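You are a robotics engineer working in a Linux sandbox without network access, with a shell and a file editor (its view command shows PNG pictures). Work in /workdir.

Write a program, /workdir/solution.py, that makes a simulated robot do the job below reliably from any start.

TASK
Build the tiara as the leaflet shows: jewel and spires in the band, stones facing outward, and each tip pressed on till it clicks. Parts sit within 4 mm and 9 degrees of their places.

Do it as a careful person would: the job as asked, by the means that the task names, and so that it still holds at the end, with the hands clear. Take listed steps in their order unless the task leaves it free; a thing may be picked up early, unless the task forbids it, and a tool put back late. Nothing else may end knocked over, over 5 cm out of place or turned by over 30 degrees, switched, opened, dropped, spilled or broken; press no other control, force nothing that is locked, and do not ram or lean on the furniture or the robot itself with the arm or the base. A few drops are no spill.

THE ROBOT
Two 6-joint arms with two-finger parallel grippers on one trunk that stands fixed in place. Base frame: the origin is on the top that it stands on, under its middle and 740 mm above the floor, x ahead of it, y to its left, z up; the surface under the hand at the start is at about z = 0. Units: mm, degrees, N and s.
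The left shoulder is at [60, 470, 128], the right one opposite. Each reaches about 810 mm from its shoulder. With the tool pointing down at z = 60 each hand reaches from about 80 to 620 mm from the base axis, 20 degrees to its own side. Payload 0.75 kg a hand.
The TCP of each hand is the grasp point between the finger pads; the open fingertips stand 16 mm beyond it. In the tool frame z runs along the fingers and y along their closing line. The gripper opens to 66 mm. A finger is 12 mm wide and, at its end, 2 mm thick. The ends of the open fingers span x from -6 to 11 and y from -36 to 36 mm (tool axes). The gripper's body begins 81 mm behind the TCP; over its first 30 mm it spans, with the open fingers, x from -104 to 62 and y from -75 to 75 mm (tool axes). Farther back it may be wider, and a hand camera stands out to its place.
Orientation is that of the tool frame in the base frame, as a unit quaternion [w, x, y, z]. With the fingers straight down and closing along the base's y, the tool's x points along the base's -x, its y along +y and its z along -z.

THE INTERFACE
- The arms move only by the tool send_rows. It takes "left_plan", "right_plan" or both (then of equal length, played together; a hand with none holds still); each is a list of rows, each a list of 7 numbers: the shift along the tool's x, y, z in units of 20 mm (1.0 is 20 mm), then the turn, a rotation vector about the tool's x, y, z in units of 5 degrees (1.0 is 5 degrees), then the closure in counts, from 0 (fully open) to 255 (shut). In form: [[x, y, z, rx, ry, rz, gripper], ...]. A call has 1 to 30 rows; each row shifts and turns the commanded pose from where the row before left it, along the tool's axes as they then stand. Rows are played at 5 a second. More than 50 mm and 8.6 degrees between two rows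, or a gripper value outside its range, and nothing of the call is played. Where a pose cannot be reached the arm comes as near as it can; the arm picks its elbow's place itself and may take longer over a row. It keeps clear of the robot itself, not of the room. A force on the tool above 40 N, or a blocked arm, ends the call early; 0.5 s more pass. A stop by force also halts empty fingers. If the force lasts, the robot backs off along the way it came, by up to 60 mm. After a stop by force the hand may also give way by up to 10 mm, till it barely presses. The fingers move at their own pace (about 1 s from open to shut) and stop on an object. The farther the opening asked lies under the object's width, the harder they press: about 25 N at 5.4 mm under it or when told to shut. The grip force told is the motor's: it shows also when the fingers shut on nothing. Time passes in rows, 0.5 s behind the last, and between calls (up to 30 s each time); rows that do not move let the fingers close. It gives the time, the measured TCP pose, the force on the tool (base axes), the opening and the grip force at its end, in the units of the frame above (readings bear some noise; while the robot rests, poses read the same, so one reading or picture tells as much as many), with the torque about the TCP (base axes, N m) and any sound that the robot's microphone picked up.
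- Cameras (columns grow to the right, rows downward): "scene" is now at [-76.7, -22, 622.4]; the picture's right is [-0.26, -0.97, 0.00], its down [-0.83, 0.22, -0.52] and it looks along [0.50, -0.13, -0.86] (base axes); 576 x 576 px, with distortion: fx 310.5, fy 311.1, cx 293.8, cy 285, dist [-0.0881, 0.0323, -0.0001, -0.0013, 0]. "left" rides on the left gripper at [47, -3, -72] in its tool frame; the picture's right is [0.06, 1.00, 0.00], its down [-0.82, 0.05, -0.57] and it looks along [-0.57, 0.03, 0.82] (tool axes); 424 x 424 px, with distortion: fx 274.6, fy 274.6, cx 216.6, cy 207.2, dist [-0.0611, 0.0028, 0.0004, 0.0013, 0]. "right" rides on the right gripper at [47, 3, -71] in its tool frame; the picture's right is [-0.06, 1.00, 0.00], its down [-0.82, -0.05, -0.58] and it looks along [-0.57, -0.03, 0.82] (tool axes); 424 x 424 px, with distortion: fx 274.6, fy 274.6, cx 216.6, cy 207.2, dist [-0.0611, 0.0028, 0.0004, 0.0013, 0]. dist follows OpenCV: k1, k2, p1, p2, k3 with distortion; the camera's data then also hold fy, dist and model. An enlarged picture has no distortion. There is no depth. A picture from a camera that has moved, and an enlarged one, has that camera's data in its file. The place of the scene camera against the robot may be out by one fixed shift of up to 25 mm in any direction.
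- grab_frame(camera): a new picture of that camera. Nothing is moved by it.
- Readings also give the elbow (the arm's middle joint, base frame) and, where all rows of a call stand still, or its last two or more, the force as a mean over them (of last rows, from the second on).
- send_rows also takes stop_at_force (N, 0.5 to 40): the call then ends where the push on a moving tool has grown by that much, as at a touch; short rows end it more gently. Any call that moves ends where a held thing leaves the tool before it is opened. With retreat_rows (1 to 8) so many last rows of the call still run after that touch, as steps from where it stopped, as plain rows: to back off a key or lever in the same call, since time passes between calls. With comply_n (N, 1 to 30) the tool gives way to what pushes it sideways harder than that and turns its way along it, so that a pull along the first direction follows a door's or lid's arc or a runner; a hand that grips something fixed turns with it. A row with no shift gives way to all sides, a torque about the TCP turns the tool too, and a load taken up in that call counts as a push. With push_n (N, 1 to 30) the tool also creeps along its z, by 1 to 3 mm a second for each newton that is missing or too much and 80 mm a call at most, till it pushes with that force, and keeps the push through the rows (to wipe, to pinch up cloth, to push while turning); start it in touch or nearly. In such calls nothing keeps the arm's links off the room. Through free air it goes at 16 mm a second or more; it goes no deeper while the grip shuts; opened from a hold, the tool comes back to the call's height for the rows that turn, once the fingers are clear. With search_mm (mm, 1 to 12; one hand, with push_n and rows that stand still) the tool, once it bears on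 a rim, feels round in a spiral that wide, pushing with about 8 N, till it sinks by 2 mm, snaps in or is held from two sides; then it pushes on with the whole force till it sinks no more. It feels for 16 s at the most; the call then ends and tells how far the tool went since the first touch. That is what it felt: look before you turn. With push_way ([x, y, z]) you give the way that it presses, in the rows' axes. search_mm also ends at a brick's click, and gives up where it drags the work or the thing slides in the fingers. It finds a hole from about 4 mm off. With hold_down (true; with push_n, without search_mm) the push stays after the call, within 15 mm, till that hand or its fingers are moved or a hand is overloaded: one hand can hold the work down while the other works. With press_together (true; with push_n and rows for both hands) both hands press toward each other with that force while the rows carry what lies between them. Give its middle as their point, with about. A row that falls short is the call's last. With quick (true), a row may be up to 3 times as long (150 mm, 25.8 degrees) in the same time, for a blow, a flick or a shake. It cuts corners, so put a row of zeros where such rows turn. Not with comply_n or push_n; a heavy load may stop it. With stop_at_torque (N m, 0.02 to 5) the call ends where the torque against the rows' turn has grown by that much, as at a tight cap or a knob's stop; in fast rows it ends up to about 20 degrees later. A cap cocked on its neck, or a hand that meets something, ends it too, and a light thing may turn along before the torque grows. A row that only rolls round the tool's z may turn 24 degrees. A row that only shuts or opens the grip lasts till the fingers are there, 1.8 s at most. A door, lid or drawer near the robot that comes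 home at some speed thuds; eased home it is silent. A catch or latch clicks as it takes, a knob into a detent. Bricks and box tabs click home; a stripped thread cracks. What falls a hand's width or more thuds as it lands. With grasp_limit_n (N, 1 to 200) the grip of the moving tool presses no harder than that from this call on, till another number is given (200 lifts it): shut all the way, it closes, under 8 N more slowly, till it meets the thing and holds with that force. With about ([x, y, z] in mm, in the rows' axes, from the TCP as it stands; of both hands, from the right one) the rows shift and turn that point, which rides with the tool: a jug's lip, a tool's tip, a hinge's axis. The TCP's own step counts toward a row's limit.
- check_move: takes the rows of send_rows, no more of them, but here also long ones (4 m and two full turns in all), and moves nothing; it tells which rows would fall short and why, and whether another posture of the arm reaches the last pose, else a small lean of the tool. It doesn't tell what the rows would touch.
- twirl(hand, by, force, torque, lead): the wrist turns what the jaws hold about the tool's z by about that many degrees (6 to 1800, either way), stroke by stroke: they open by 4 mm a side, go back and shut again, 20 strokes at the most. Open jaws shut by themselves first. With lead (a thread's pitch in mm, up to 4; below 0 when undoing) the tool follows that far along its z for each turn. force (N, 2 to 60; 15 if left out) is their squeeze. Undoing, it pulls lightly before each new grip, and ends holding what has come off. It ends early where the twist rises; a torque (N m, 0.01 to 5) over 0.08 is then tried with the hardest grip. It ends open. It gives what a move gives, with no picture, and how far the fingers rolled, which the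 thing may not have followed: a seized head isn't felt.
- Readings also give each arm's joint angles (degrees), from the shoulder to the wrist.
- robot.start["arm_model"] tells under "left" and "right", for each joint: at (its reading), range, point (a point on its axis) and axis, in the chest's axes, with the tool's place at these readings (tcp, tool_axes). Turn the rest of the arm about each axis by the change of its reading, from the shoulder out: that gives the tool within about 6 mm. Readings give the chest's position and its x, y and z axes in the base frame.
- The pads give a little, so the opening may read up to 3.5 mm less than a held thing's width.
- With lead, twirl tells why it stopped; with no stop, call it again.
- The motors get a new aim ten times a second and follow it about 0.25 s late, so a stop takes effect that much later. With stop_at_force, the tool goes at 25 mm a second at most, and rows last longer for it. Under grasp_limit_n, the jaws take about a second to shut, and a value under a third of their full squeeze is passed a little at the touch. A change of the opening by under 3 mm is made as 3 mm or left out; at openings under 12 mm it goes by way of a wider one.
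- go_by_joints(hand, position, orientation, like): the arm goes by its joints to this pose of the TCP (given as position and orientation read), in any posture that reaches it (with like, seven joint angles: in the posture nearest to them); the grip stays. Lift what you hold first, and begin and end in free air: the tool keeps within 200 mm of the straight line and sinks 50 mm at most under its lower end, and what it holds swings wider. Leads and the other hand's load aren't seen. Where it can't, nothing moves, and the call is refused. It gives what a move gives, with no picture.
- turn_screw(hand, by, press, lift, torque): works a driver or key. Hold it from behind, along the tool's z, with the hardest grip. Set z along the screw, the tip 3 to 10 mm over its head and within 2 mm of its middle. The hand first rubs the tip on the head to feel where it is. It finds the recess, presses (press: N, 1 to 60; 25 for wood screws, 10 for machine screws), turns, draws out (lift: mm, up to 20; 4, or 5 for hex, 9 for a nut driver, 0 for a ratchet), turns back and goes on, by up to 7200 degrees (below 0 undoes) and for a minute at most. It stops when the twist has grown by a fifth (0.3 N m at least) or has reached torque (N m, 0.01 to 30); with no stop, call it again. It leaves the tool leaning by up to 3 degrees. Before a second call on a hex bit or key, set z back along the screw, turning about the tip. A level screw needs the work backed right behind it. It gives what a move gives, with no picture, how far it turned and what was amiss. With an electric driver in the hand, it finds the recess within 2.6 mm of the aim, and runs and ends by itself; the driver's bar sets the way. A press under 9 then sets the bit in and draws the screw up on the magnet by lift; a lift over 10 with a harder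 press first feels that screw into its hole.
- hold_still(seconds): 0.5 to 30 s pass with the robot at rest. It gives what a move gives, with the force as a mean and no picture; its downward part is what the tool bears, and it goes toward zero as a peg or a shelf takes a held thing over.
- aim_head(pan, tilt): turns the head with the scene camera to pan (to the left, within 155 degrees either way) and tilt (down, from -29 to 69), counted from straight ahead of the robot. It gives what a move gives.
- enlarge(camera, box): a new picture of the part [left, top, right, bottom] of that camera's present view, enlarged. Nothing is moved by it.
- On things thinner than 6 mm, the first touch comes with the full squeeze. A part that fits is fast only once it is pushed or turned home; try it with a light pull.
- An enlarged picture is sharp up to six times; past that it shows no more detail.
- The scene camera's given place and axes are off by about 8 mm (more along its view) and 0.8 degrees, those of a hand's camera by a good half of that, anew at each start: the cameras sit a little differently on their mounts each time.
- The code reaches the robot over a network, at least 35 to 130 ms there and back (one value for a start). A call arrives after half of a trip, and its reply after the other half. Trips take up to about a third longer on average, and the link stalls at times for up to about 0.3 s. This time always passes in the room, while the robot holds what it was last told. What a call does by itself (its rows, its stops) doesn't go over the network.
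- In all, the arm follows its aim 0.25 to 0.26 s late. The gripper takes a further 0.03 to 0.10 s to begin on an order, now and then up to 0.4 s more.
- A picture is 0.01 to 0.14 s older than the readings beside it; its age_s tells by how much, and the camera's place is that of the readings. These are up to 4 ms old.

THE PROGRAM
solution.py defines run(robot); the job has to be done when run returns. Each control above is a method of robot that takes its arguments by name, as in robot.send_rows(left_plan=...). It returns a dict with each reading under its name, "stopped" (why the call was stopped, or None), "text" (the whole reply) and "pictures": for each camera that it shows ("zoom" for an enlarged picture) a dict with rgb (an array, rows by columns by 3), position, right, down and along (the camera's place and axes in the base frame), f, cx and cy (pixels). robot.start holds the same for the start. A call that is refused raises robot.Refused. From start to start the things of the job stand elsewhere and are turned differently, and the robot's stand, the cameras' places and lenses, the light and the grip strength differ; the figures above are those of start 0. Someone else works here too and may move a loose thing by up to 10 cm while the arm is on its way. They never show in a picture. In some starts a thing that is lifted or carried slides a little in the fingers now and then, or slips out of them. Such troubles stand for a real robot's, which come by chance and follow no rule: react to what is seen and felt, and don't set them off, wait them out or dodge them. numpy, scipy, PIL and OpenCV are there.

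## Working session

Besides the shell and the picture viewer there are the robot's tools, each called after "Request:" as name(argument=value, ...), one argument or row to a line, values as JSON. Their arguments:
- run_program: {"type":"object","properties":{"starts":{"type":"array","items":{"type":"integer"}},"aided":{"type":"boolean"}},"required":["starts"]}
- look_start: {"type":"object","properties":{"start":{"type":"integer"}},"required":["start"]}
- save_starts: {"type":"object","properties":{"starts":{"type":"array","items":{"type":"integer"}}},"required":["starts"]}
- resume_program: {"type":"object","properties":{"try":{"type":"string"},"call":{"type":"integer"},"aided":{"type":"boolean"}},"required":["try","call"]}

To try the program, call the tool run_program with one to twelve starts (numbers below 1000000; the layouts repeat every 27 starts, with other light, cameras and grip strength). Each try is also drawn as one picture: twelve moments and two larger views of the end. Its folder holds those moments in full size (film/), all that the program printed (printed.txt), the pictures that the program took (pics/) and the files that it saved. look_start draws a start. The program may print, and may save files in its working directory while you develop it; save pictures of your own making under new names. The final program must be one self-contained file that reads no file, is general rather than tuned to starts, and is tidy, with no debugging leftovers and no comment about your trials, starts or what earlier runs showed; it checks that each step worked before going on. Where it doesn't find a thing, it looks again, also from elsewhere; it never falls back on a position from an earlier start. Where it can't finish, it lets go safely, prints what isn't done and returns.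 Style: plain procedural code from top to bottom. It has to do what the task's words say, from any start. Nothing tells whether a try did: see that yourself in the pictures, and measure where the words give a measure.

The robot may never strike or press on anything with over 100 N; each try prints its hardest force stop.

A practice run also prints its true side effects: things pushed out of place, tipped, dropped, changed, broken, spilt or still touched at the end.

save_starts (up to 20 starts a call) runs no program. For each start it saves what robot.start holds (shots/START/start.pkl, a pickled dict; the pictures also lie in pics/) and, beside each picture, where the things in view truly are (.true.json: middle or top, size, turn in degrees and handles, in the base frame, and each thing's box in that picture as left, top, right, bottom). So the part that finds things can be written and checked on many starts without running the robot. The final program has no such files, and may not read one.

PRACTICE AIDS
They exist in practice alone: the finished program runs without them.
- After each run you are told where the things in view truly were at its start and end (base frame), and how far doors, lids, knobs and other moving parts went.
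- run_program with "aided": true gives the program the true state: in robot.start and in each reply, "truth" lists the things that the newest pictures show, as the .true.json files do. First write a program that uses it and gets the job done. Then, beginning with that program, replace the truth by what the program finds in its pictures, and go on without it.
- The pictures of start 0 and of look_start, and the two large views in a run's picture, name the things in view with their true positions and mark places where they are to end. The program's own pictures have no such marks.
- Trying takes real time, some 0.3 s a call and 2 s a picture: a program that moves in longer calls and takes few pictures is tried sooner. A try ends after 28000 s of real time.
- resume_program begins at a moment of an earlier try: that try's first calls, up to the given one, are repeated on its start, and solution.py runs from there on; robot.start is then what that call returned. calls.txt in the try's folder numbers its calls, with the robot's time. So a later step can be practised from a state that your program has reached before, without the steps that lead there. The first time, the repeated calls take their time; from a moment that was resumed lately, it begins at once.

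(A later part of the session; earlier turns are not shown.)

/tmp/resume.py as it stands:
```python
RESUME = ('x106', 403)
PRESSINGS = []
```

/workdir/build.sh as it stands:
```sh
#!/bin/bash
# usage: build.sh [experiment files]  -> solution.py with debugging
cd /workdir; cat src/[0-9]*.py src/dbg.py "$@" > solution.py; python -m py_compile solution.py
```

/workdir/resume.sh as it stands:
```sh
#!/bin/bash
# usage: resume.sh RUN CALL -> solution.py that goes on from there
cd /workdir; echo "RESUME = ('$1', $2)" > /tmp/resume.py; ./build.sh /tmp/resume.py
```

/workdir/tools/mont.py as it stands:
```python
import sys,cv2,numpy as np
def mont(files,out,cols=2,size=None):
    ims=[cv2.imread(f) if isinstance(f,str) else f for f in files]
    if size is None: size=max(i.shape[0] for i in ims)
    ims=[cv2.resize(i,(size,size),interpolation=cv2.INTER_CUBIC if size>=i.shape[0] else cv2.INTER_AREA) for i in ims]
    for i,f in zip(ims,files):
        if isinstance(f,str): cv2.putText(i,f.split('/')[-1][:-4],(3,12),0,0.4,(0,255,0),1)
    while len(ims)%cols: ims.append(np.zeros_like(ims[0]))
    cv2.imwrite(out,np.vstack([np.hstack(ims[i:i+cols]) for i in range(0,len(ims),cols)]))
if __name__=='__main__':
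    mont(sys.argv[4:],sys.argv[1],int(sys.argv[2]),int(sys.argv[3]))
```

```bash
cd /workdir; cat src/65_plan.py
```

```text
# ---------------------------------------------------------------- choosing grasps
# A grasp is the tool's pose in the part's frame, with the opening on the way in, a merit of its own,
# how much deeper the fingers may sink if the table lets them, and the limit of their squeeze in newtons.
# Ease tells how well a pose of the tool suits fine work: it runs up to EASY, and below zero it won't do.

EASY = 5.0
BAND_ROOM = 112.0
FULL_SQUEEZE = 200
PAD = np.array([3.55, 0, 12.7])
BLIND_LEANS = (-15, -25, -35)      # at these a tip in the fingers hides the pin below it from the hand's camera
SPINS = [pose(turn=Z * angle) for angle in range(0, 360, 15)]


def grasp_at(point, azimuth, lean, opening, merit, touch=PAD, sink=0.0, squeeze=FULL_SQUEEZE):
    return Record(tool=tool_pose(point, azimuth, lean) @ pose(-touch), opening=opening, merit=merit, sink=sink,
                  squeeze=squeeze)


def edge_grasps(part):
    """Light grasps by the edges for a flat part that lies: the fingers' lower corners go down beside it.

    Slanting fingers hold only where it is widest; elsewhere they would wedge it out.
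    """
    up, blade = np.sign(part.pose[2, 0]), HEIGHTS[part.name] - PIN - 13.8
    slanting, square = (35, 45, 55, 62, 75, 90, 110, 130), (75, 90, 105)
    stations = [(STONE, 24.8, 0, slanting)] if part.name == 'front jewel' else \
        [(13.8 + 0.39 * blade, 21, 0, slanting), (13.8 + 0.7 * blade, 16, -2.5, square)]
    return [grasp_at((up * (5 * abs(np.cos(slant * RAD)) - 1), 0, z - 3.5 * np.sin(2 * slant * RAD)),
                     90 - 90 * up * side, side * slant, width + room, merit + room / 8 + min(slant, 180 - slant) / 40,
                     FINGER_END, 2.0, 7)
            for z, width, merit, slants in stations + [(6, 9.2, -1.5, square)] for side in (1, -1) for room in (10, 6)
            for slant in slants]


def grasps_for(part):
    if part.name == 'band':
        walls = [(22 * k, 72, 5, -abs(abs(k) - 2) / 8) for k in (-4, -3, -2, -1, 1, 2, 3, 4)] + \
            [(azimuth, 73.5, 3.5, -2) for azimuth in (-111, 111)]
        return [grasp_at(radius * heading(azimuth) + z * Z, azimuth + side, lean, opening,
                         merit + opening / 20 - abs(lean) / 30, FINGER_END)
                for azimuth, radius, z, merit in walls for side in (90, -90) for lean in (0, 20, -20, 35, -35)
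                for opening in (26, 17)]
    if part.name in TIPS:
        return [grasp_at(Z * HEAD, azimuth, sign * lean, opening,
                         sign * 0.3 + opening / 6 - abs(lean - 20) / 60 - 3 * (sign * lean in BLIND_LEANS))
                for azimuth, sign in ((0, 1), (180, -1)) for opening in (24, 19)
                for lean in (0, 15, 25, 35, 45, 52, 60, 75, 90, 105, 120, 135, 150)]
    if abs(part.pose[2, 0]) > 0.5:
        return edge_grasps(part)
    stations = [((2.5, 0, 27), 22, 0)] if part.name == 'front jewel' else \
        [(Z * (HEIGHTS[part.name] - depth), 16, merit) for depth, merit in ((23, 1), (16, 0))]
    leans = (-35, -20, 0, 15, 25, 35, 45, 55) if part.host else (-90, -55, -45, 0, 20, 35, 45, 52, 60, 75, 90, 110)
    return [grasp_at(point, side, lean, opening, merit - abs(lean - 20) / 25)
            for point, opening, merit in stations for side in (90, -90) for lean in leans]


def tight_grasps():
    """Grasps for a tip that is hemmed in: by the very ends of the fingers, off its middle, or by its two ends."""
    across = [grasp_at((0, aside, HEAD + along), azimuth, sign * lean, 20,
                       0.6 * depth - abs(along) / 6 - abs(aside) / 4, FINGER_END - Z * depth)
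              for azimuth, sign in ((0, 1), (180, -1)) for lean in (0, 30, 60, 75, 90, 105, 120, 150)
              for depth in (0.3, 1.6) for aside in (0, -2, 2) for along in (0, -4.5, 4.5)]
    ends = [Record(tool=pose(Z * (8.3 + aside), X * side) @ pose(Z * depth - FINGER_END),
                   opening=opening, merit=0.6 * depth - 1.5 + opening / 20, sink=0.0, squeeze=FULL_SQUEEZE)
            for side in (90, -90) for depth in (1.2, 2.8) for opening in (28, 22) for aside in (0, -1, 1)]
    return across + ends


def alike_poses(part, at):
    """The poses in which the part looks as it does in this one."""
    if part.name not in TIPS:
        return [at]
    level = frame(at[:3, 3], Z + X / 100, at[:3, 2]) if abs(at[2, 2]) < 0.98 else frame(at[:3, 3], X, at[:3, 2])
    return [level @ spin for spin in SPINS]


def reach_ease(arm, target):
    """The ease of the joints at this pose of the tool and a little above it."""
    if target[2, 2] > -0.45 or abs(target[2, 1]) > 0.52:
        return -1.0
    ease = EASY - 6 * max(abs(target[2, 1]) - 0.05, 0) - 5 * max(target[2, 2] + 0.9, 0)
    for rise in (0, 30):
        q = nominal_joints(arm, raised(target, rise))
        if q is None:
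            return -1.0
        ease = min(ease, (joint_room(q) - 2) / 3, (q[2] - 22) / 10, (q[4] - 12) / 7)
    return ease


def best_pose(cell, arm, places, grasp, cloud, least):
    """Of these poses of the part, the one where the grasp is easiest, as (ease, pose), if that is over least."""
    best = (least, None)
    for ease, k in sorted(((reach_ease(arm, at @ grasp.tool), k) for k, at in enumerate(places)), reverse=True):
        if ease <= best[0] + 0.2 * (best[1] is not None):
            break
        q = joints_for(arm, places[k] @ grasp.tool)
        if q is not None:
            body = limbs(arm, q, grasp.opening)
            ease = min(ease, 2 * clearance(cell, body[:2], cloud, 2) + 1.5)
            if ease > best[0]:
                ease = min(ease, (clearance(cell, body[2:], cloud, 16) - 4) / 2)
            if ease > best[0]:
                above = joints_for(arm, raised(places[k] @ grasp.tool, 36), q)
                ease = -1 if above is None else min(ease, (wall_room(cell, arm, above) - 6) / 2)
            if ease > best[0]:
                best = (ease, places[k])
    return best


def plan_move(cell, part, goals, least=0.3, grasps=None):
    """The best way for an arm to take the part to one of the goals, or None. After setbacks it varies its choice."""
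    best = None
    starts = alike_poses(part, part.pose)
    goals = [at for goal in goals for at in alike_poses(part, goal)]
    cloud = cloud_of(others_than(cell, part))
    around = np.vstack([cloud, cloud_of(with_guests(cell, part)[1:])])
    grasps = grasps or grasps_for(part)
    for arm in cell.arms[::-1]:
        whims = np.random.default_rng([cell.setbacks, len(arm.name)]).normal(size=len(grasps))
        merits = [grasp.merit for grasp in grasps] + whims * 0.6 * np.clip(cell.setbacks - 1, 0, 2)
        for k in np.argsort(-merits):
            need = max(least, best.worth - merits[k] + 0.05) if best else least
            if need >= EASY:
                break
            at_start, start = best_pose(cell, arm, starts, grasps[k], around, need)
            at_goal, goal = (0, None) if start is None else best_pose(cell, arm, goals, grasps[k], cloud, need)
            if goal is not None:
                ease = min(at_start, at_goal)
                best = Record(part=part, arm=arm, grasp=grasps[k], start=start, goal=goal, ease=ease,
                              worth=ease + merits[k])
    return best


def loose(cell, name):
    return [part for part in cell.parts if part.name == name and part.socket is None and not part.missing]


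def built_in(cell, name, socket):
    return next((part for part in cell.parts if part.name == name and part.socket == socket and not part.missing), None)


def seat_in(cell, socket):
    return cell.band.pose @ SOCKETS[socket] @ pose(Z * SEAT)


def seat_on(spire):
    return spire.pose @ pose(Z * (HEIGHTS[spire.name] - PIN))


def worth(plan):
    return plan.worth if plan else -9.0


def plan_insertion(cell, name, socket):
    """Plans for the part that suits this socket best, with an eye to its twin and the opposite socket."""
    parts = loose(cell, name)
    plans = [plan_move(cell, part, [seat_in(cell, socket)]) for part in parts]
    if len(parts) == 2 and all(plans):
        twins = [worth(plan_move(cell, part, [seat_in(cell, -socket)])) for part in parts[::-1]]
        return plans[np.argmax(np.minimum([plan.worth for plan in plans], twins))]
    return max(plans, key=worth, default=None)


def ease_of_building(cell, at):
    """How easily the jewel and the spires that are still loose could be put in, with the band at this pose."""
    copies = {id(part): Record(**vars(part)) for part in cell.parts
              if part.name not in TIPS or part.host is not None}
    for part in copies.values():
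        part.host = copies.get(id(part.host), part.host)
    trial = Record(**vars(cell) | {'parts': list(copies.values()), 'band': copies[id(cell.band)]})
    put(trial, trial.band, at)
    eases = [EASY]
    for name, socket in INSERTIONS:
        if not built_in(trial, name, socket):
            plan = plan_insertion(trial, name, socket)
            eases.append(plan.ease if plan else -1)
            if plan:
                plan.part.pose, plan.part.socket = plan.goal, socket
    return min(eases) + np.mean(eases) / 2


def free_spots(cell, part, middle, span, count=3):
    """A few level places near the middle where the part can be put down with room around it."""
    radius = HEIGHTS[part.name] / 2 + 8
    spots = table_spots(cell, middle, span, 10)
    rims = np.array([spots + radius * heading(azimuth) for azimuth in range(0, 360, 45)])
    spots = spots[(np.ptp(ground(cell, rims), axis=0) == 0)
                  & np.all([distance_to(wall, rims).min(0) > 15 for wall in cell.walls], axis=0)
                  & (np.linalg.norm(spots - cell.site[:3, 3], axis=1) > BAND_ROOM + radius)]
    room = cKDTree(cloud_of(others_than(cell, part))[:, :2]).query(spots[:, :2])[0]
    merits = np.minimum(room, radius + 16) - 0.08 * np.linalg.norm(spots - middle, axis=1) - 99 * (room < radius)
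    chosen = []
    for spot in spots[np.argsort(-merits)]:
        if len(chosen) < count and all(np.linalg.norm(spot - other) > 2 * radius for other in chosen):
            chosen.append(spot)
    return chosen


def free_seats(cell):
    return [holder.pose @ pose(Z * HOLDER_SEAT, Z * turn) for holder in free_holders(cell) for turn in (0, 180)]


def plan_standing_up(cell, part):
    """Plans to put a flat part that lies into a free holder."""
    return plan_move(cell, part, free_seats(cell), 0.3 if part.laid_out else 1.2)


def plan_reseating(cell, part, socket):
    """Plans to move a part that stands awkwardly into a free holder from which it can go into this socket."""
    now, seats, handy = part.pose, free_seats(cell), []
    for part.pose in seats:
        if plan_move(cell, part, [seat_in(cell, socket)], 1.2):
            handy.append(part.pose)
    part.pose = now
    return plan_move(cell, part, handy)


def plan_making_room(cell, part, least):
    """Plans to move a spire that stands in the way of a fallen part into a free holder where it doesn't."""
    standing = [each for each in flat_parts(cell) if each.host and each.host.name == 'holder' and not each.missing]
    bare, moves = cloud_of(others_than(cell, part, *standing)), []
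    for arm, grasp in product(cell.arms, grasps_for(part)):
        def hinders(cloud):
            return best_pose(cell, arm, [part.pose], grasp, cloud, least)[1] is None
        blocking = [] if hinders(bare) else [each for each in standing if hinders(cloud_of([each]))]
        if blocking:
            spire = max(blocking, key=lambda each: HEIGHTS[each.name])
            seats = [at for at in free_seats(cell) if not hinders(carry(at, spire.shape.cloud))]
            if len(seats) >= 2 * len(blocking):
                moves.append((len(blocking) - grasp.merit / 8, spire, seats))
    plans = (plan_move(cell, spire, seats, 1.2) for _, spire, seats in sorted(moves, key=lambda move: move[0]))
    return next(filter(None, plans), None)


def plan_laying_flat(cell, part):
    """Plans to put a flat part down so that it can be stood up from there."""
    now, handy = part.pose, []
    roll = 90 * round(np.arctan2(now[2, 1], -now[2, 0]) / RAD / 90)
    rests = [lying(cell, part.name, spot, azimuth, roll).pose
             for spot in free_spots(cell, part, cell.mats[SPIRE_MAT][:3, 3] * [0.8, 1, 0] - 60 * Y, 620)
             for azimuth in range(0, 360, 40)]
    for part.pose in rests:
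        plan = plan_standing_up(cell, part)
        if plan and plan.ease > 1.8:
            handy.append(part.pose)
    part.pose = now
    return plan_move(cell, part, handy, 1.0) or plan_move(cell, part, handy + rests, 0.05)


def plan_laying_out(cell, tip):
    """Plans to put a tip down where it is easy to take, if possible so that it can go on a spire from there."""
    spots = free_spots(cell, tip, cell.right.links[0][:3, 3] * [1, 1, 0] + 275 * heading(20), 340, 8)
    tilt = np.arccos(np.clip(tip.pose[2, 2], -1, 1)) / RAD
    cloud, slanted = cloud_of(others_than(cell, tip)), grasp_at(Z * HEAD, 0, 52, 24, 0)
    if tilt < 45:
        handy = [at_rest(cell, tip.name, spot, 0, 0).pose for spot in spots[:4]]
    else:
        flat = [at_rest(cell, tip.name, spot, 90, azimuth).pose for spot in spots for azimuth in range(0, 360, 30)]
        handy = [at for at in flat if best_pose(cell, cell.right, alike_poses(tip, at), slanted, cloud, 3)[0] > 3][:14]
    spots = [spot for spot in spots if np.linalg.norm(spot - head_of(tip)) > 30][:1] + \
        free_spots(cell, tip, 230 * X, 300, 1)
    anyhow = [at_rest(cell, tip.name, spot, tilt, azimuth).pose for spot in spots for azimuth in range(0, 360, 60)]
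    return (plan_move(cell, tip, handy, 1.5) or plan_move(cell, tip, anyhow[:6], 1.5)
            or plan_move(cell, tip, handy[:2] + anyhow, 0.05, grasps_for(tip) + tight_grasps()))


def plan_clearing(cell, part):
    """Plans to take a loose part to a handy place, or else a spire or a tip that hems it in."""
    middle = carry(part.pose, part.shape.middle)
    plan = (plan_laying_out if part.name in TIPS else plan_laying_flat)(cell, part)
    if part.name in FLATS and not (plan and plan.ease > 1):
        plan = plan_making_room(cell, part, 1) or plan or plan_making_room(cell, part, 0.05)
    for tip in sorted(loose_tips(cell), key=lambda tip: np.linalg.norm(head_of(tip) - middle)):
        if plan is None and tip is not part and np.linalg.norm(head_of(tip) - middle) < HEIGHTS[part.name] / 2 + 25:
            plan = plan_laying_out(cell, tip)
    return plan


def best_tip(cell, tips, spire):
    """Of these tips, the one that is easiest to put on the spire, or failing that, to lay out."""
    plans = [plan_move(cell, tip, [seat_on(spire)]) for tip in tips]
    if not any(plans) and len(tips) > 1:
        plans = [plan_laying_out(cell, tip) for tip in tips]
    return tips[np.argmax([worth(plan) for plan in plans])]
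```

```bash
cd /workdir; ./resume.sh x106 403; tail -3 solution.py; grep -n "UPRIGHT" solution.py | cut -c1-100; ls runs/x106
```

```text
    finally:
        dump(DBG.cell)
RESUME = ('x106', 403)
1940:        note('UPRIGHT', gap_between(plan.part.pose, upright(plan.part.pose)))  #DBG
log.pkl
```

Request:
resume_program(
  try="037_start106",
  call=403,
)

```text
start 106: the program ran to its end; ended at 1769 s after 1074 calls; force stops 0; side effects: none; picture: runs/041_start106/film.png
truly, at the start (base frame, mm): tiara band middle [319.0, -165.0, 17.0], turned -90.0 degrees; front jewel middle [318.0, 76.0, 29.0], turned -92.0 degrees; shortest spire middle [318.0, -18.0, 33.0], turned -92.0 degrees; short spire middle [386.0, -21.0, 38.0], turned -92.0 degrees; medium spire middle [389.0, 73.0, 42.0], turned -92.0 degrees; tall spire middle [457.0, 71.0, 47.0], turned -92.0 degrees; tallest spire middle [324.0, 122.0, 53.0], turned -92.0 degrees; tall spire middle [458.0, 118.0, 47.0], turned -92.0 degrees; medium spire middle [387.0, 26.0, 42.0], turned -92.0 degrees; short spire middle [319.0, 29.0, 38.0], turned -92.0 degrees; shortest spire middle [390.0, 120.0, 33.0], turned -92.0 degrees; crystal tip middle [418.0, -400.0, 15.0], turned -23.0 degrees; pearl tip middle [289.0, -495.0, 8.0], turned 93.0 degrees; crystal tip middle [196.0, -420.0, 7.0], turned 91.0 degrees; pearl tip middle [190.0, -193.0, 8.0], turned -132.0 degrees; crystal tip middle [424.0, -468.0, 7.0], turned 10.0 degrees
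truly, at the end (base frame, mm): tiara band middle [290.0, -160.0, 17.0], turned -31.0 degrees; front jewel middle [253.0, -223.0, 32.0], turned -31.0 degrees; shortest spire middle [356.0, -191.0, 36.0], turned 56.0 degrees; short spire middle [224.0, -142.0, 40.0], turned -97.0 degrees; medium spire middle [227.0, -169.0, 45.0], turned -75.0 degrees; tall spire middle [284.0, -222.0, 50.0], turned -9.0 degrees; tallest spire middle [259.0, -213.0, 56.0], turned -31.0 degrees; tall spire middle [238.0, -194.0, 50.0], turned -54.0 degrees; medium spire middle [312.0, -222.0, 45.0], turned 14.0 degrees; short spire middle [337.0, -210.0, 40.0], turned 34.0 degrees; shortest spire middle [233.0, -116.0, 36.0], turned -119.0 degrees; crystal tip middle [227.0, -169.0, 80.0], turned 94.0 degrees; pearl tip middle [337.0, -210.0, 70.0], turned 122.0 degrees; crystal tip middle [233.0, -116.0, 62.0], turned 162.0 degrees; pearl tip middle [284.0, -222.0, 89.0], turned 32.0 degrees; crystal tip middle [259.0, -213.0, 102.0], turned 93.0 degrees
Setback: the crystal tip is hard to make out.
The tiara is built.
```

```bash
cd /workdir; grep -E "PULL|UPRIGHT|PLAN|TROUBLE" runs/041_start106/notes.txt | cut -c1-200 | head -60; sed -n 1,14p runs/041_start106/notes.txt | cut -c1-200
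```

```text
[663 v182] PLAN short spire left ease 4.2 opening 16 lean [35, 35] [381.27 -21.9   10.45] [ 227.91 -141.66   12.41]
[679 v186] UPRIGHT [ 0.65  0.1  -0.03  0.8  -5.36 -0.04]
[684 v189] PULL holder 51 337 rise 16.4 of 19.8 [-1.07  1.09  0.44  0.19 -0.23 -0.11]
[712 v201] PLAN shortest spire right ease 4.4 opening 16 lean [1, 0] [313.1  -21.62  10.35] [ 360.41 -188.33   12.4 ]
[733 v208] PULL holder 36 342 rise 17.3 of 20.7 [ 0.01 -1.57  0.59 -0.01 -0.    0.01]
[751 v217] PLAN shortest spire left ease 4.1 opening 16 lean [35, 35] [381.1  120.91  10.4 ] [ 236.58 -114.24   12.55]
[771 v224] PULL holder 19 268 rise 15.1 of 19.6 [-1.21  0.98  0.73  0.25 -0.23  0.4 ]
[858 v291] PLAN crystal tip right ease 3.6 opening 24 lean [37, 51] [ 423.02 -465.46    7.  ] [ 263.45 -210.84   93.19]
[904 v306] PLAN crystal tip right ease 5.0 opening 24 lean [14, 15] [ 304.86 -290.58   15.11] [ 352.92 -338.15   14.92]
[924 v309] PLAN crystal tip right ease 3.8 opening 24 lean [45, 44] [ 352.92 -338.15   14.92] [ 316.36 -218.54   71.28]
[968 v321] PLAN crystal tip right ease 5.0 opening 24 lean [14, 15] [ 416.65 -399.03   15.29] [ 340.62 -350.44   14.92]
[988 v324] PLAN crystal tip right ease 3.5 opening 24 lean [45, 44] [ 340.62 -350.44   14.92] [ 230.22 -167.89   71.23]
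[1028 v336] PLAN crystal tip right ease 1.3 opening 19 lean [21, 15] [ 251.4  -269.18    7.08] [225.5    7.79   6.96]
[1035 v339] PLAN crystal tip right ease 0.5 opening 24 lean [14, 0] [ 258.2  -281.53    7.17] [225.5    7.79   6.96]
[1042 v342] PLAN crystal tip right ease 2.3 opening 20 lean [15, 5] [ 248.1  -265.7     6.99] [225.52   7.76   7.99]
[1049 v345] PLAN crystal tip right ease 0.2 opening 24 lean [14, 0] [ 248.52 -265.48    7.08] [225.5    7.79   7.06]
[1056 v348] TROUBLE the crystal tip is hard to make out
[1118 v406] PLAN crystal tip right ease 1.6 opening 19 lean [21, 15] [ 251.5  -269.05    7.04] [ 340.62 -350.44   14.92]
[1125 v409] PLAN crystal tip right ease 3.1 opening 20 lean [20, 14] [ 260.27 -280.33    7.14] [234.5   -7.79   6.97]
[1131 v412] PLAN crystal tip right ease 1.6 opening 24 lean [15, 15] [ 248.64 -266.55   11.47] [ 283.92 -388.15   14.92]
[1137 v415] PLAN crystal tip right ease 1.3 opening 19 lean [20, 15] [ 248.13 -265.81    7.35] [225.5    7.79   6.99]
[1154 v418] PLAN crystal tip right ease 3.0 opening 24 lean [30, 59] [225.5    7.79   6.99] [ 360.53 -187.62   53.23]
[1196 v430] PLAN crystal tip right ease 5.0 opening 20 lean [14, 14] [ 194.39 -419.47    6.78] [225.5    7.79   6.89]
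[1217 v433] PLAN crystal tip right ease 3.0 opening 24 lean [29, 59] [225.5    7.79   6.89] [ 236.58 -114.94   53.15]
[1254 v445] PLAN pearl tip right ease 5.0 opening 24 lean [15, 14] [ 165.79 -138.34   -0.15] [ 288.95 -220.14   81.3 ]
[1298 v457] PLAN pearl tip right ease 5.0 opening 24 lean [14, 14] [ 185.51 -292.33   -0.17] [ 242.85 -192.43   81.35]
[1335 v469] PLAN pearl tip right ease 5.0 opening 24 lean [15, 14] [ 296.99 -492.77   -0.17] [ 341.36 -206.95   62.3 ]
[1381 v484] PLAN pearl tip right ease 5.0 opening 24 lean [14, 14] [ 249.95 -477.58   -0.4 ] [ 228.08 -140.93   62.11]
[409 v1] cal None 168 188 rms 0.17 surprise 0.9 True
[410 v2] cal None 694 702 rms 0.06 surprise 31.1 True
[411 v3] cal None 916 964 rms 0.06 surprise 9.0 True
[412 v4] cal None 643 686 rms 0.10 surprise 7.8 True
[413 v5] room leaflet x 535 slope 0.01 y -368..48 wall -623 -0.01
[416 v6] cal left 321 327 rms 0.09 surprise 7.5 True
[419 v7] cal left 263 272 rms 0.08 surprise 1.4 True
[422 v8] cal left 170 174 rms 0.08 surprise 1.5 True
[426 v9] cal left 281 289 rms 0.07 surprise 1.3 True
[428 v11] fit 0 fingers views [9, 10] n [182, 190] score 0.67 moved [ 0.66 -0.52 -0.88 -0.09 -0.18  0.01] slack 0.00
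[431 v12] cal left 207 242 rms 0.09 surprise 1.9 True
[434 v13] cal left 319 348 rms 0.18 surprise 0.9 True
[437 v14] cal left 214 226 rms 0.17 surprise 0.3 True
[440 v15] cal left 449 482 rms 0.21 surprise 8.6 True
```

```bash
cd /workdir; cat tools/lg.py | head -30; export OMP_NUM_THREADS=1; awk '/^\[1028 /,/^\[1154 /' runs/041_start106/notes.txt | grep -v "cal \|TEXT" | cut -c1-170 | head -60
```

```text
import pickle, numpy as np, cv2, sys
sys.path.insert(0,'/workdir/tools')
from mont import mont
def load(d):
    return pickle.load(open(d+'/log.pkl','rb'))
def img(v): return cv2.imdecode(v['png'],1)
def sheet(views, out, cols, size, ids=None):
    ims=[]
    for i,v in enumerate(views):
        im=cv2.resize(img(v),(size,size),interpolation=cv2.INTER_AREA if size<len(img(v)) else cv2.INTER_CUBIC)
        cv2.putText(im,str(ids[i] if ids else i),(4,16),0,0.55,(0,255,255),2)
        ims.append(im)
    while len(ims)%cols: ims.append(0*ims[0])
    cv2.imwrite(out,np.vstack([np.hstack(ims[i:i+cols]) for i in range(0,len(ims),cols)]))
if __name__=='__main__':
    L=load(sys.argv[1]); sel=sys.argv[2]
    if sel[0].isdigit():
        ids=[]
        for p in sel.split(','):
            a=p.split('-'); ids+=list(range(int(a[0]),int(a[-1])+1))
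    else: ids=[i for i,v in enumerate(L['views']) if v['tag']==sel]
    print(ids, img(L['views'][ids[0]]).shape)
    sheet([L['views'][i] for i in ids],'/workdir/v/s.png',int(sys.argv[3]),int(sys.argv[4]),ids)
[1028 v336] fit 495 crystal tip views [333, 334, 335] n [157, 158, 0] score 0.40 moved [ 0.17 -0.09  0.35 -0.54 -0.2  -0.14] slack 0.17
[1028 v336] SITS True [ 0.17 -0.09  0.35 -0.54 -0.2  -0.14]
[1028 v336] PLAN crystal tip right ease 1.3 opening 19 lean [21, 15] [ 251.4  -269.18    7.08] [225.5    7.79   6.96]
[1035 v339] again 0.80 crystal tip [ 254.96 -275.95    8.  ] [ 255.96 -276.95    7.05]
[1035 v339] rests 496 crystal tip [(90, 120, 11, 0.28), (0, 100, 7, 0.28), (86, 128, 6, 0.32), (95, -49, -1, 0.28), (89, -49, -3, 0.24)]
[1035 v339] PLAN crystal tip right ease 0.5 opening 24 lean [14, 0] [ 258.2  -281.53    7.17] [225.5    7.79   6.96]
[1042 v342] again 0.94 crystal tip [ 254.68 -273.75    8.  ] [ 253.68 -273.75    7.14]
[1042 v342] rests 497 crystal tip [(95, -53, 7, 0.31), (90, -57, 4, 0.26), (0, 79, 1, 0.26), (90, 120, -7, 0.23), (90, -85, -14, 0.21)]
[1042 v342] PLAN crystal tip right ease 2.3 opening 20 lean [15, 5] [ 248.1  -265.7     6.99] [225.52   7.76   7.99]
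[1049 v345] again 0.94 crystal tip [ 254.37 -273.96    8.  ] [ 253.37 -272.96    6.2 ]
[1049 v345] rests 498 crystal tip [(90, -57, 27, 0.3), (94, -55, 21, 0.32), (0, -109, -1, 0.25), (4, -103, -10, 0.26), (90, 119, -12, 0.23)]
[1049 v345] PLAN crystal tip right ease 0.2 opening 24 lean [14, 0] [ 248.52 -265.48    7.08] [225.5    7.79   7.06]
[1056 v348] again 0.88 crystal tip [ 254.42 -273.03    8.  ] [ 253.42 -273.03    6.98]
[1056 v348] rests 499 crystal tip [(113, -55, 182, 0.51), (90, -57, 16, 0.27), (5, -123, 11, 0.3), (77, 124, 7, 0.28), (0, -131, 5, 0.26)]
[1056 v348] TROUBLE the crystal tip is hard to make out
[1085 v373] fit 500 band views [370, 371, 372] n [415, 313, 422] score 0.41 moved [-0.09  0.1  -0.04 -0.07  0.    0.02] slack 0.31
[1088 v376] fit 501 front jewel views [373, 374, 375] n [57, 222, 231] score 0.41 moved [-0.17 -0.12  0.08  0.27  0.34  0.69] slack 0.23
[1091 v379] fit 502 tallest spire views [376, 377, 378] n [334, 293, 266] score 0.64 moved [-0.53  0.2  -0.51  0.37 -0.02  3.2 ] slack 0.53
[1094 v382] fit 503 tall spire views [379, 380, 381] n [324, 361, 164] score 0.54 moved [ 0.15 -0.15 -0.09  0.03 -0.08  0.23] slack 0.38
[1097 v385] fit 504 tall spire views [382, 383, 384] n [359, 303, 361] score 0.60 moved [ 0.12 -0.07  0.01  0.06  0.02  0.12] slack 0.47
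[1100 v388] fit 505 medium spire views [385, 386, 387] n [245, 243, 210] score 0.58 moved [-0.01 -0.33  0.13 -0.17  0.15 -0.11] slack 0.23
[1103 v391] fit 506 medium spire views [388, 389, 390] n [154, 87, 233] score 0.61 moved [ 0.29 -0.25 -0.67  0.11 -0.03 -1.28] slack 0.35
[1106 v394] fit 507 short spire views [391, 392, 393] n [181, 23, 289] score 0.54 moved [-0.07 -0.24 -0.32  0.05  0.15  0.06] slack 0.31
[1109 v397] fit 508 short spire views [394, 395, 396] n [266, 267, 269] score 0.56 moved [ 0.08 -0.21  0.05 -0.09  0.01  0.15] slack 0.32
[1112 v400] fit 509 shortest spire views [397, 398, 399] n [223, 223, 246] score 0.55 moved [ 0.07 -0.03  0.01  0.15  0.01  0.04] slack 0.28
[1115 v403] fit 510 shortest spire views [400, 401, 402] n [223, 93, 245] score 0.57 moved [ 0.26 -0.06 -0.07  0.21 -0.17 -0.14] slack 0.41
[1118 v406] rests 511 crystal tip [(89, 1, 140, 0.48), (89, 1, 112, 0.48), (149, -87, 69, 0.35), (90, 177, 61, 0.38), (149, -95, 54, 0.34)]
[1118 v406] tip 0.90 0.97 crystal tip [ 204.5 -419.5    8. ]
[1118 v406] rests 512 pearl tip [(0, 143, 45, 0.69), (9, 148, 33, 0.74), (179, -5, 27, 0.38), (89, 150, 24, 0.4), (89, 179, 21, 0.39)]
[1118 v406] tip 0.83 1.07 pearl tip [ 167. -139.    8.]
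[1118 v406] rests 513 crystal tip [(90, -61, -17, 0.22), (90, 136, -27, 0.19), (90, 53, -27, 0.19), (89, -61, -31, 0.22), (89, 98, -32, 0.18)]
[1118 v406] tip 0.73 0.60 crystal tip [ 254. -277.    8.]
[1118 v406] rests 514 pearl tip [(0, 131, 147, 0.63), (2, 123, 118, 0.63), (55, 139, 111, 0.6), (89, -19, 66, 0.36), (89, 148, 65, 0.39)]
[1118 v406] tip 0.72 0.89 pearl tip [ 186.5 -293.5    8. ]
[1118 v406] rests 515 pearl tip [(0, 43, 153, 0.63), (67, 129, 131, 0.74), (89, 128, 124, 0.53), (149, -77, 123, 0.44), (13, -72, 109, 0.55)]
[1118 v406] tip 0.70 0.86 pearl tip [ 297.5 -493.     8. ]
[1118 v406] rests 516 pearl tip [(0, 63, 142, 0.6), (151, -46, 120, 0.43), (65, 128, 115, 0.69), (89, 125, 106, 0.49), (158, -38, 100, 0.44)]
[1118 v406] tip 0.63 0.76 pearl tip [ 251.  -479.5    8. ]
[1118 v406] rests 517 pearl tip [(90, 94, 6, 0.26), (0, 157, 3, 0.26), (85, 96, -6, 0.27), (89, 176, -8, 0.23), (88, -86, -9, 0.23)]
[1118 v406] tip 0.32 0.22 pearl tip [ 219.5 -302.5   16. ]
[1118 v406] rests 518 pearl tip [(149, -14, 0, 0.25), (90, 179, -8, 0.22), (90, 94, -8, 0.23), (152, -16, -9, 0.26), (88, 1, -12, 0.22)]
[1118 v406] tip 0.32 0.22 pearl tip [281. 128.  16.]
[1118 v406] rests 519 pearl tip [(81, 90, 88, 0.45), (87, 92, 50, 0.34), (90, -94, 13, 0.28), (149, -37, -2, 0.25), (150, 6, -7, 0.24)]
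[1118 v406] tip 0.30 0.26 pearl tip [279.5  50.   16. ]
[1118 v406] PLAN crystal tip right ease 1.6 opening 19 lean [21, 15] [ 251.5  -269.05    7.04] [ 340.62 -350.44   14.92]
[1125 v409] again 0.81 crystal tip [ 254.84 -275.94    8.  ] [ 255.84 -276.94    7.03]
[1125 v409] rests 520 crystal tip [(90, 132, 11, 0.29), (90, 144, 11, 0.29), (87, 132, 7, 0.32), (89, -49, 5, 0.26), (0, 154, 5, 0.27)]
[1125 v409] PLAN crystal tip right ease 3.1 opening 20 lean [20, 14] [ 260.27 -280.33    7.14] [234.5   -7.79   6.97]
[1131 v412] again 0.88 crystal tip [ 255.14 -275.74    8.  ] [ 254.14 -273.74    7.1 ]
[1131 v412] rests 521 crystal tip [(113, -54, 103, 0.48), (1, -175, 42, 0.36), (4, -126, 35, 0.38), (94, -53, 28, 0.33), (89, -53, 24, 0.29)]
[1131 v412] PLAN crystal tip right ease 1.6 opening 24 lean [15, 15] [ 248.64 -266.55   11.47] [ 283.92 -388.15   14.92]
[1137 v415] again 0.95 crystal tip [ 254.4  -275.31    8.  ] [ 253.4  -273.31    7.91]
[1137 v415] rests 522 crystal tip [(90, -55, 21, 0.28), (94, -54, 19, 0.3), (1, -175, 19, 0.3), (94, -54, 19, 0.3), (7, -93, 14, 0.32)]
[1137 v415] PLAN crystal tip right ease 1.3 opening 19 lean [20, 15] [ 248.13 -265.81    7.35] [225.5    7.79   6.99]
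[1143 v418] again 0.91 crystal tip [ 255.22 -275.23    8.  ] [ 253.22 -273.23    7.3 ]
[1143 v418] rests 523 crystal tip [(91, -56, 73, 0.33), (94, -55, 67, 0.34), (94, -55, 67, 0.34), (10, -107, 60, 0.38), (1, -168, 49, 0.33)]
[1145 v418] home_in 0 [-0.26 -0.31 -0.14]
[1146 v418] at grasp err [-0.11  0.59  0.37 -0.07  0.1   0.01] F [-3.2 -0.7  9.1] w 18.9 0.5 q [  34.   -7.  146.   33.   32. -116.]
[1147 v418] shut err [ 0.74  1.01  0.67  0.27 -0.11 -0.1 ] F [1.2 0.  6.2] w 13.1 32.9 q [  33.   -7.  146.   33.   32. -116.]
[1152 v418] put down err [ 1.02  0.97  1.85  0.28 -0.2  -0.07] F [1.2 0.2 6.6] w 13.1 32.7 q [ 64.  31.  88.  15.  56. -61.]
```

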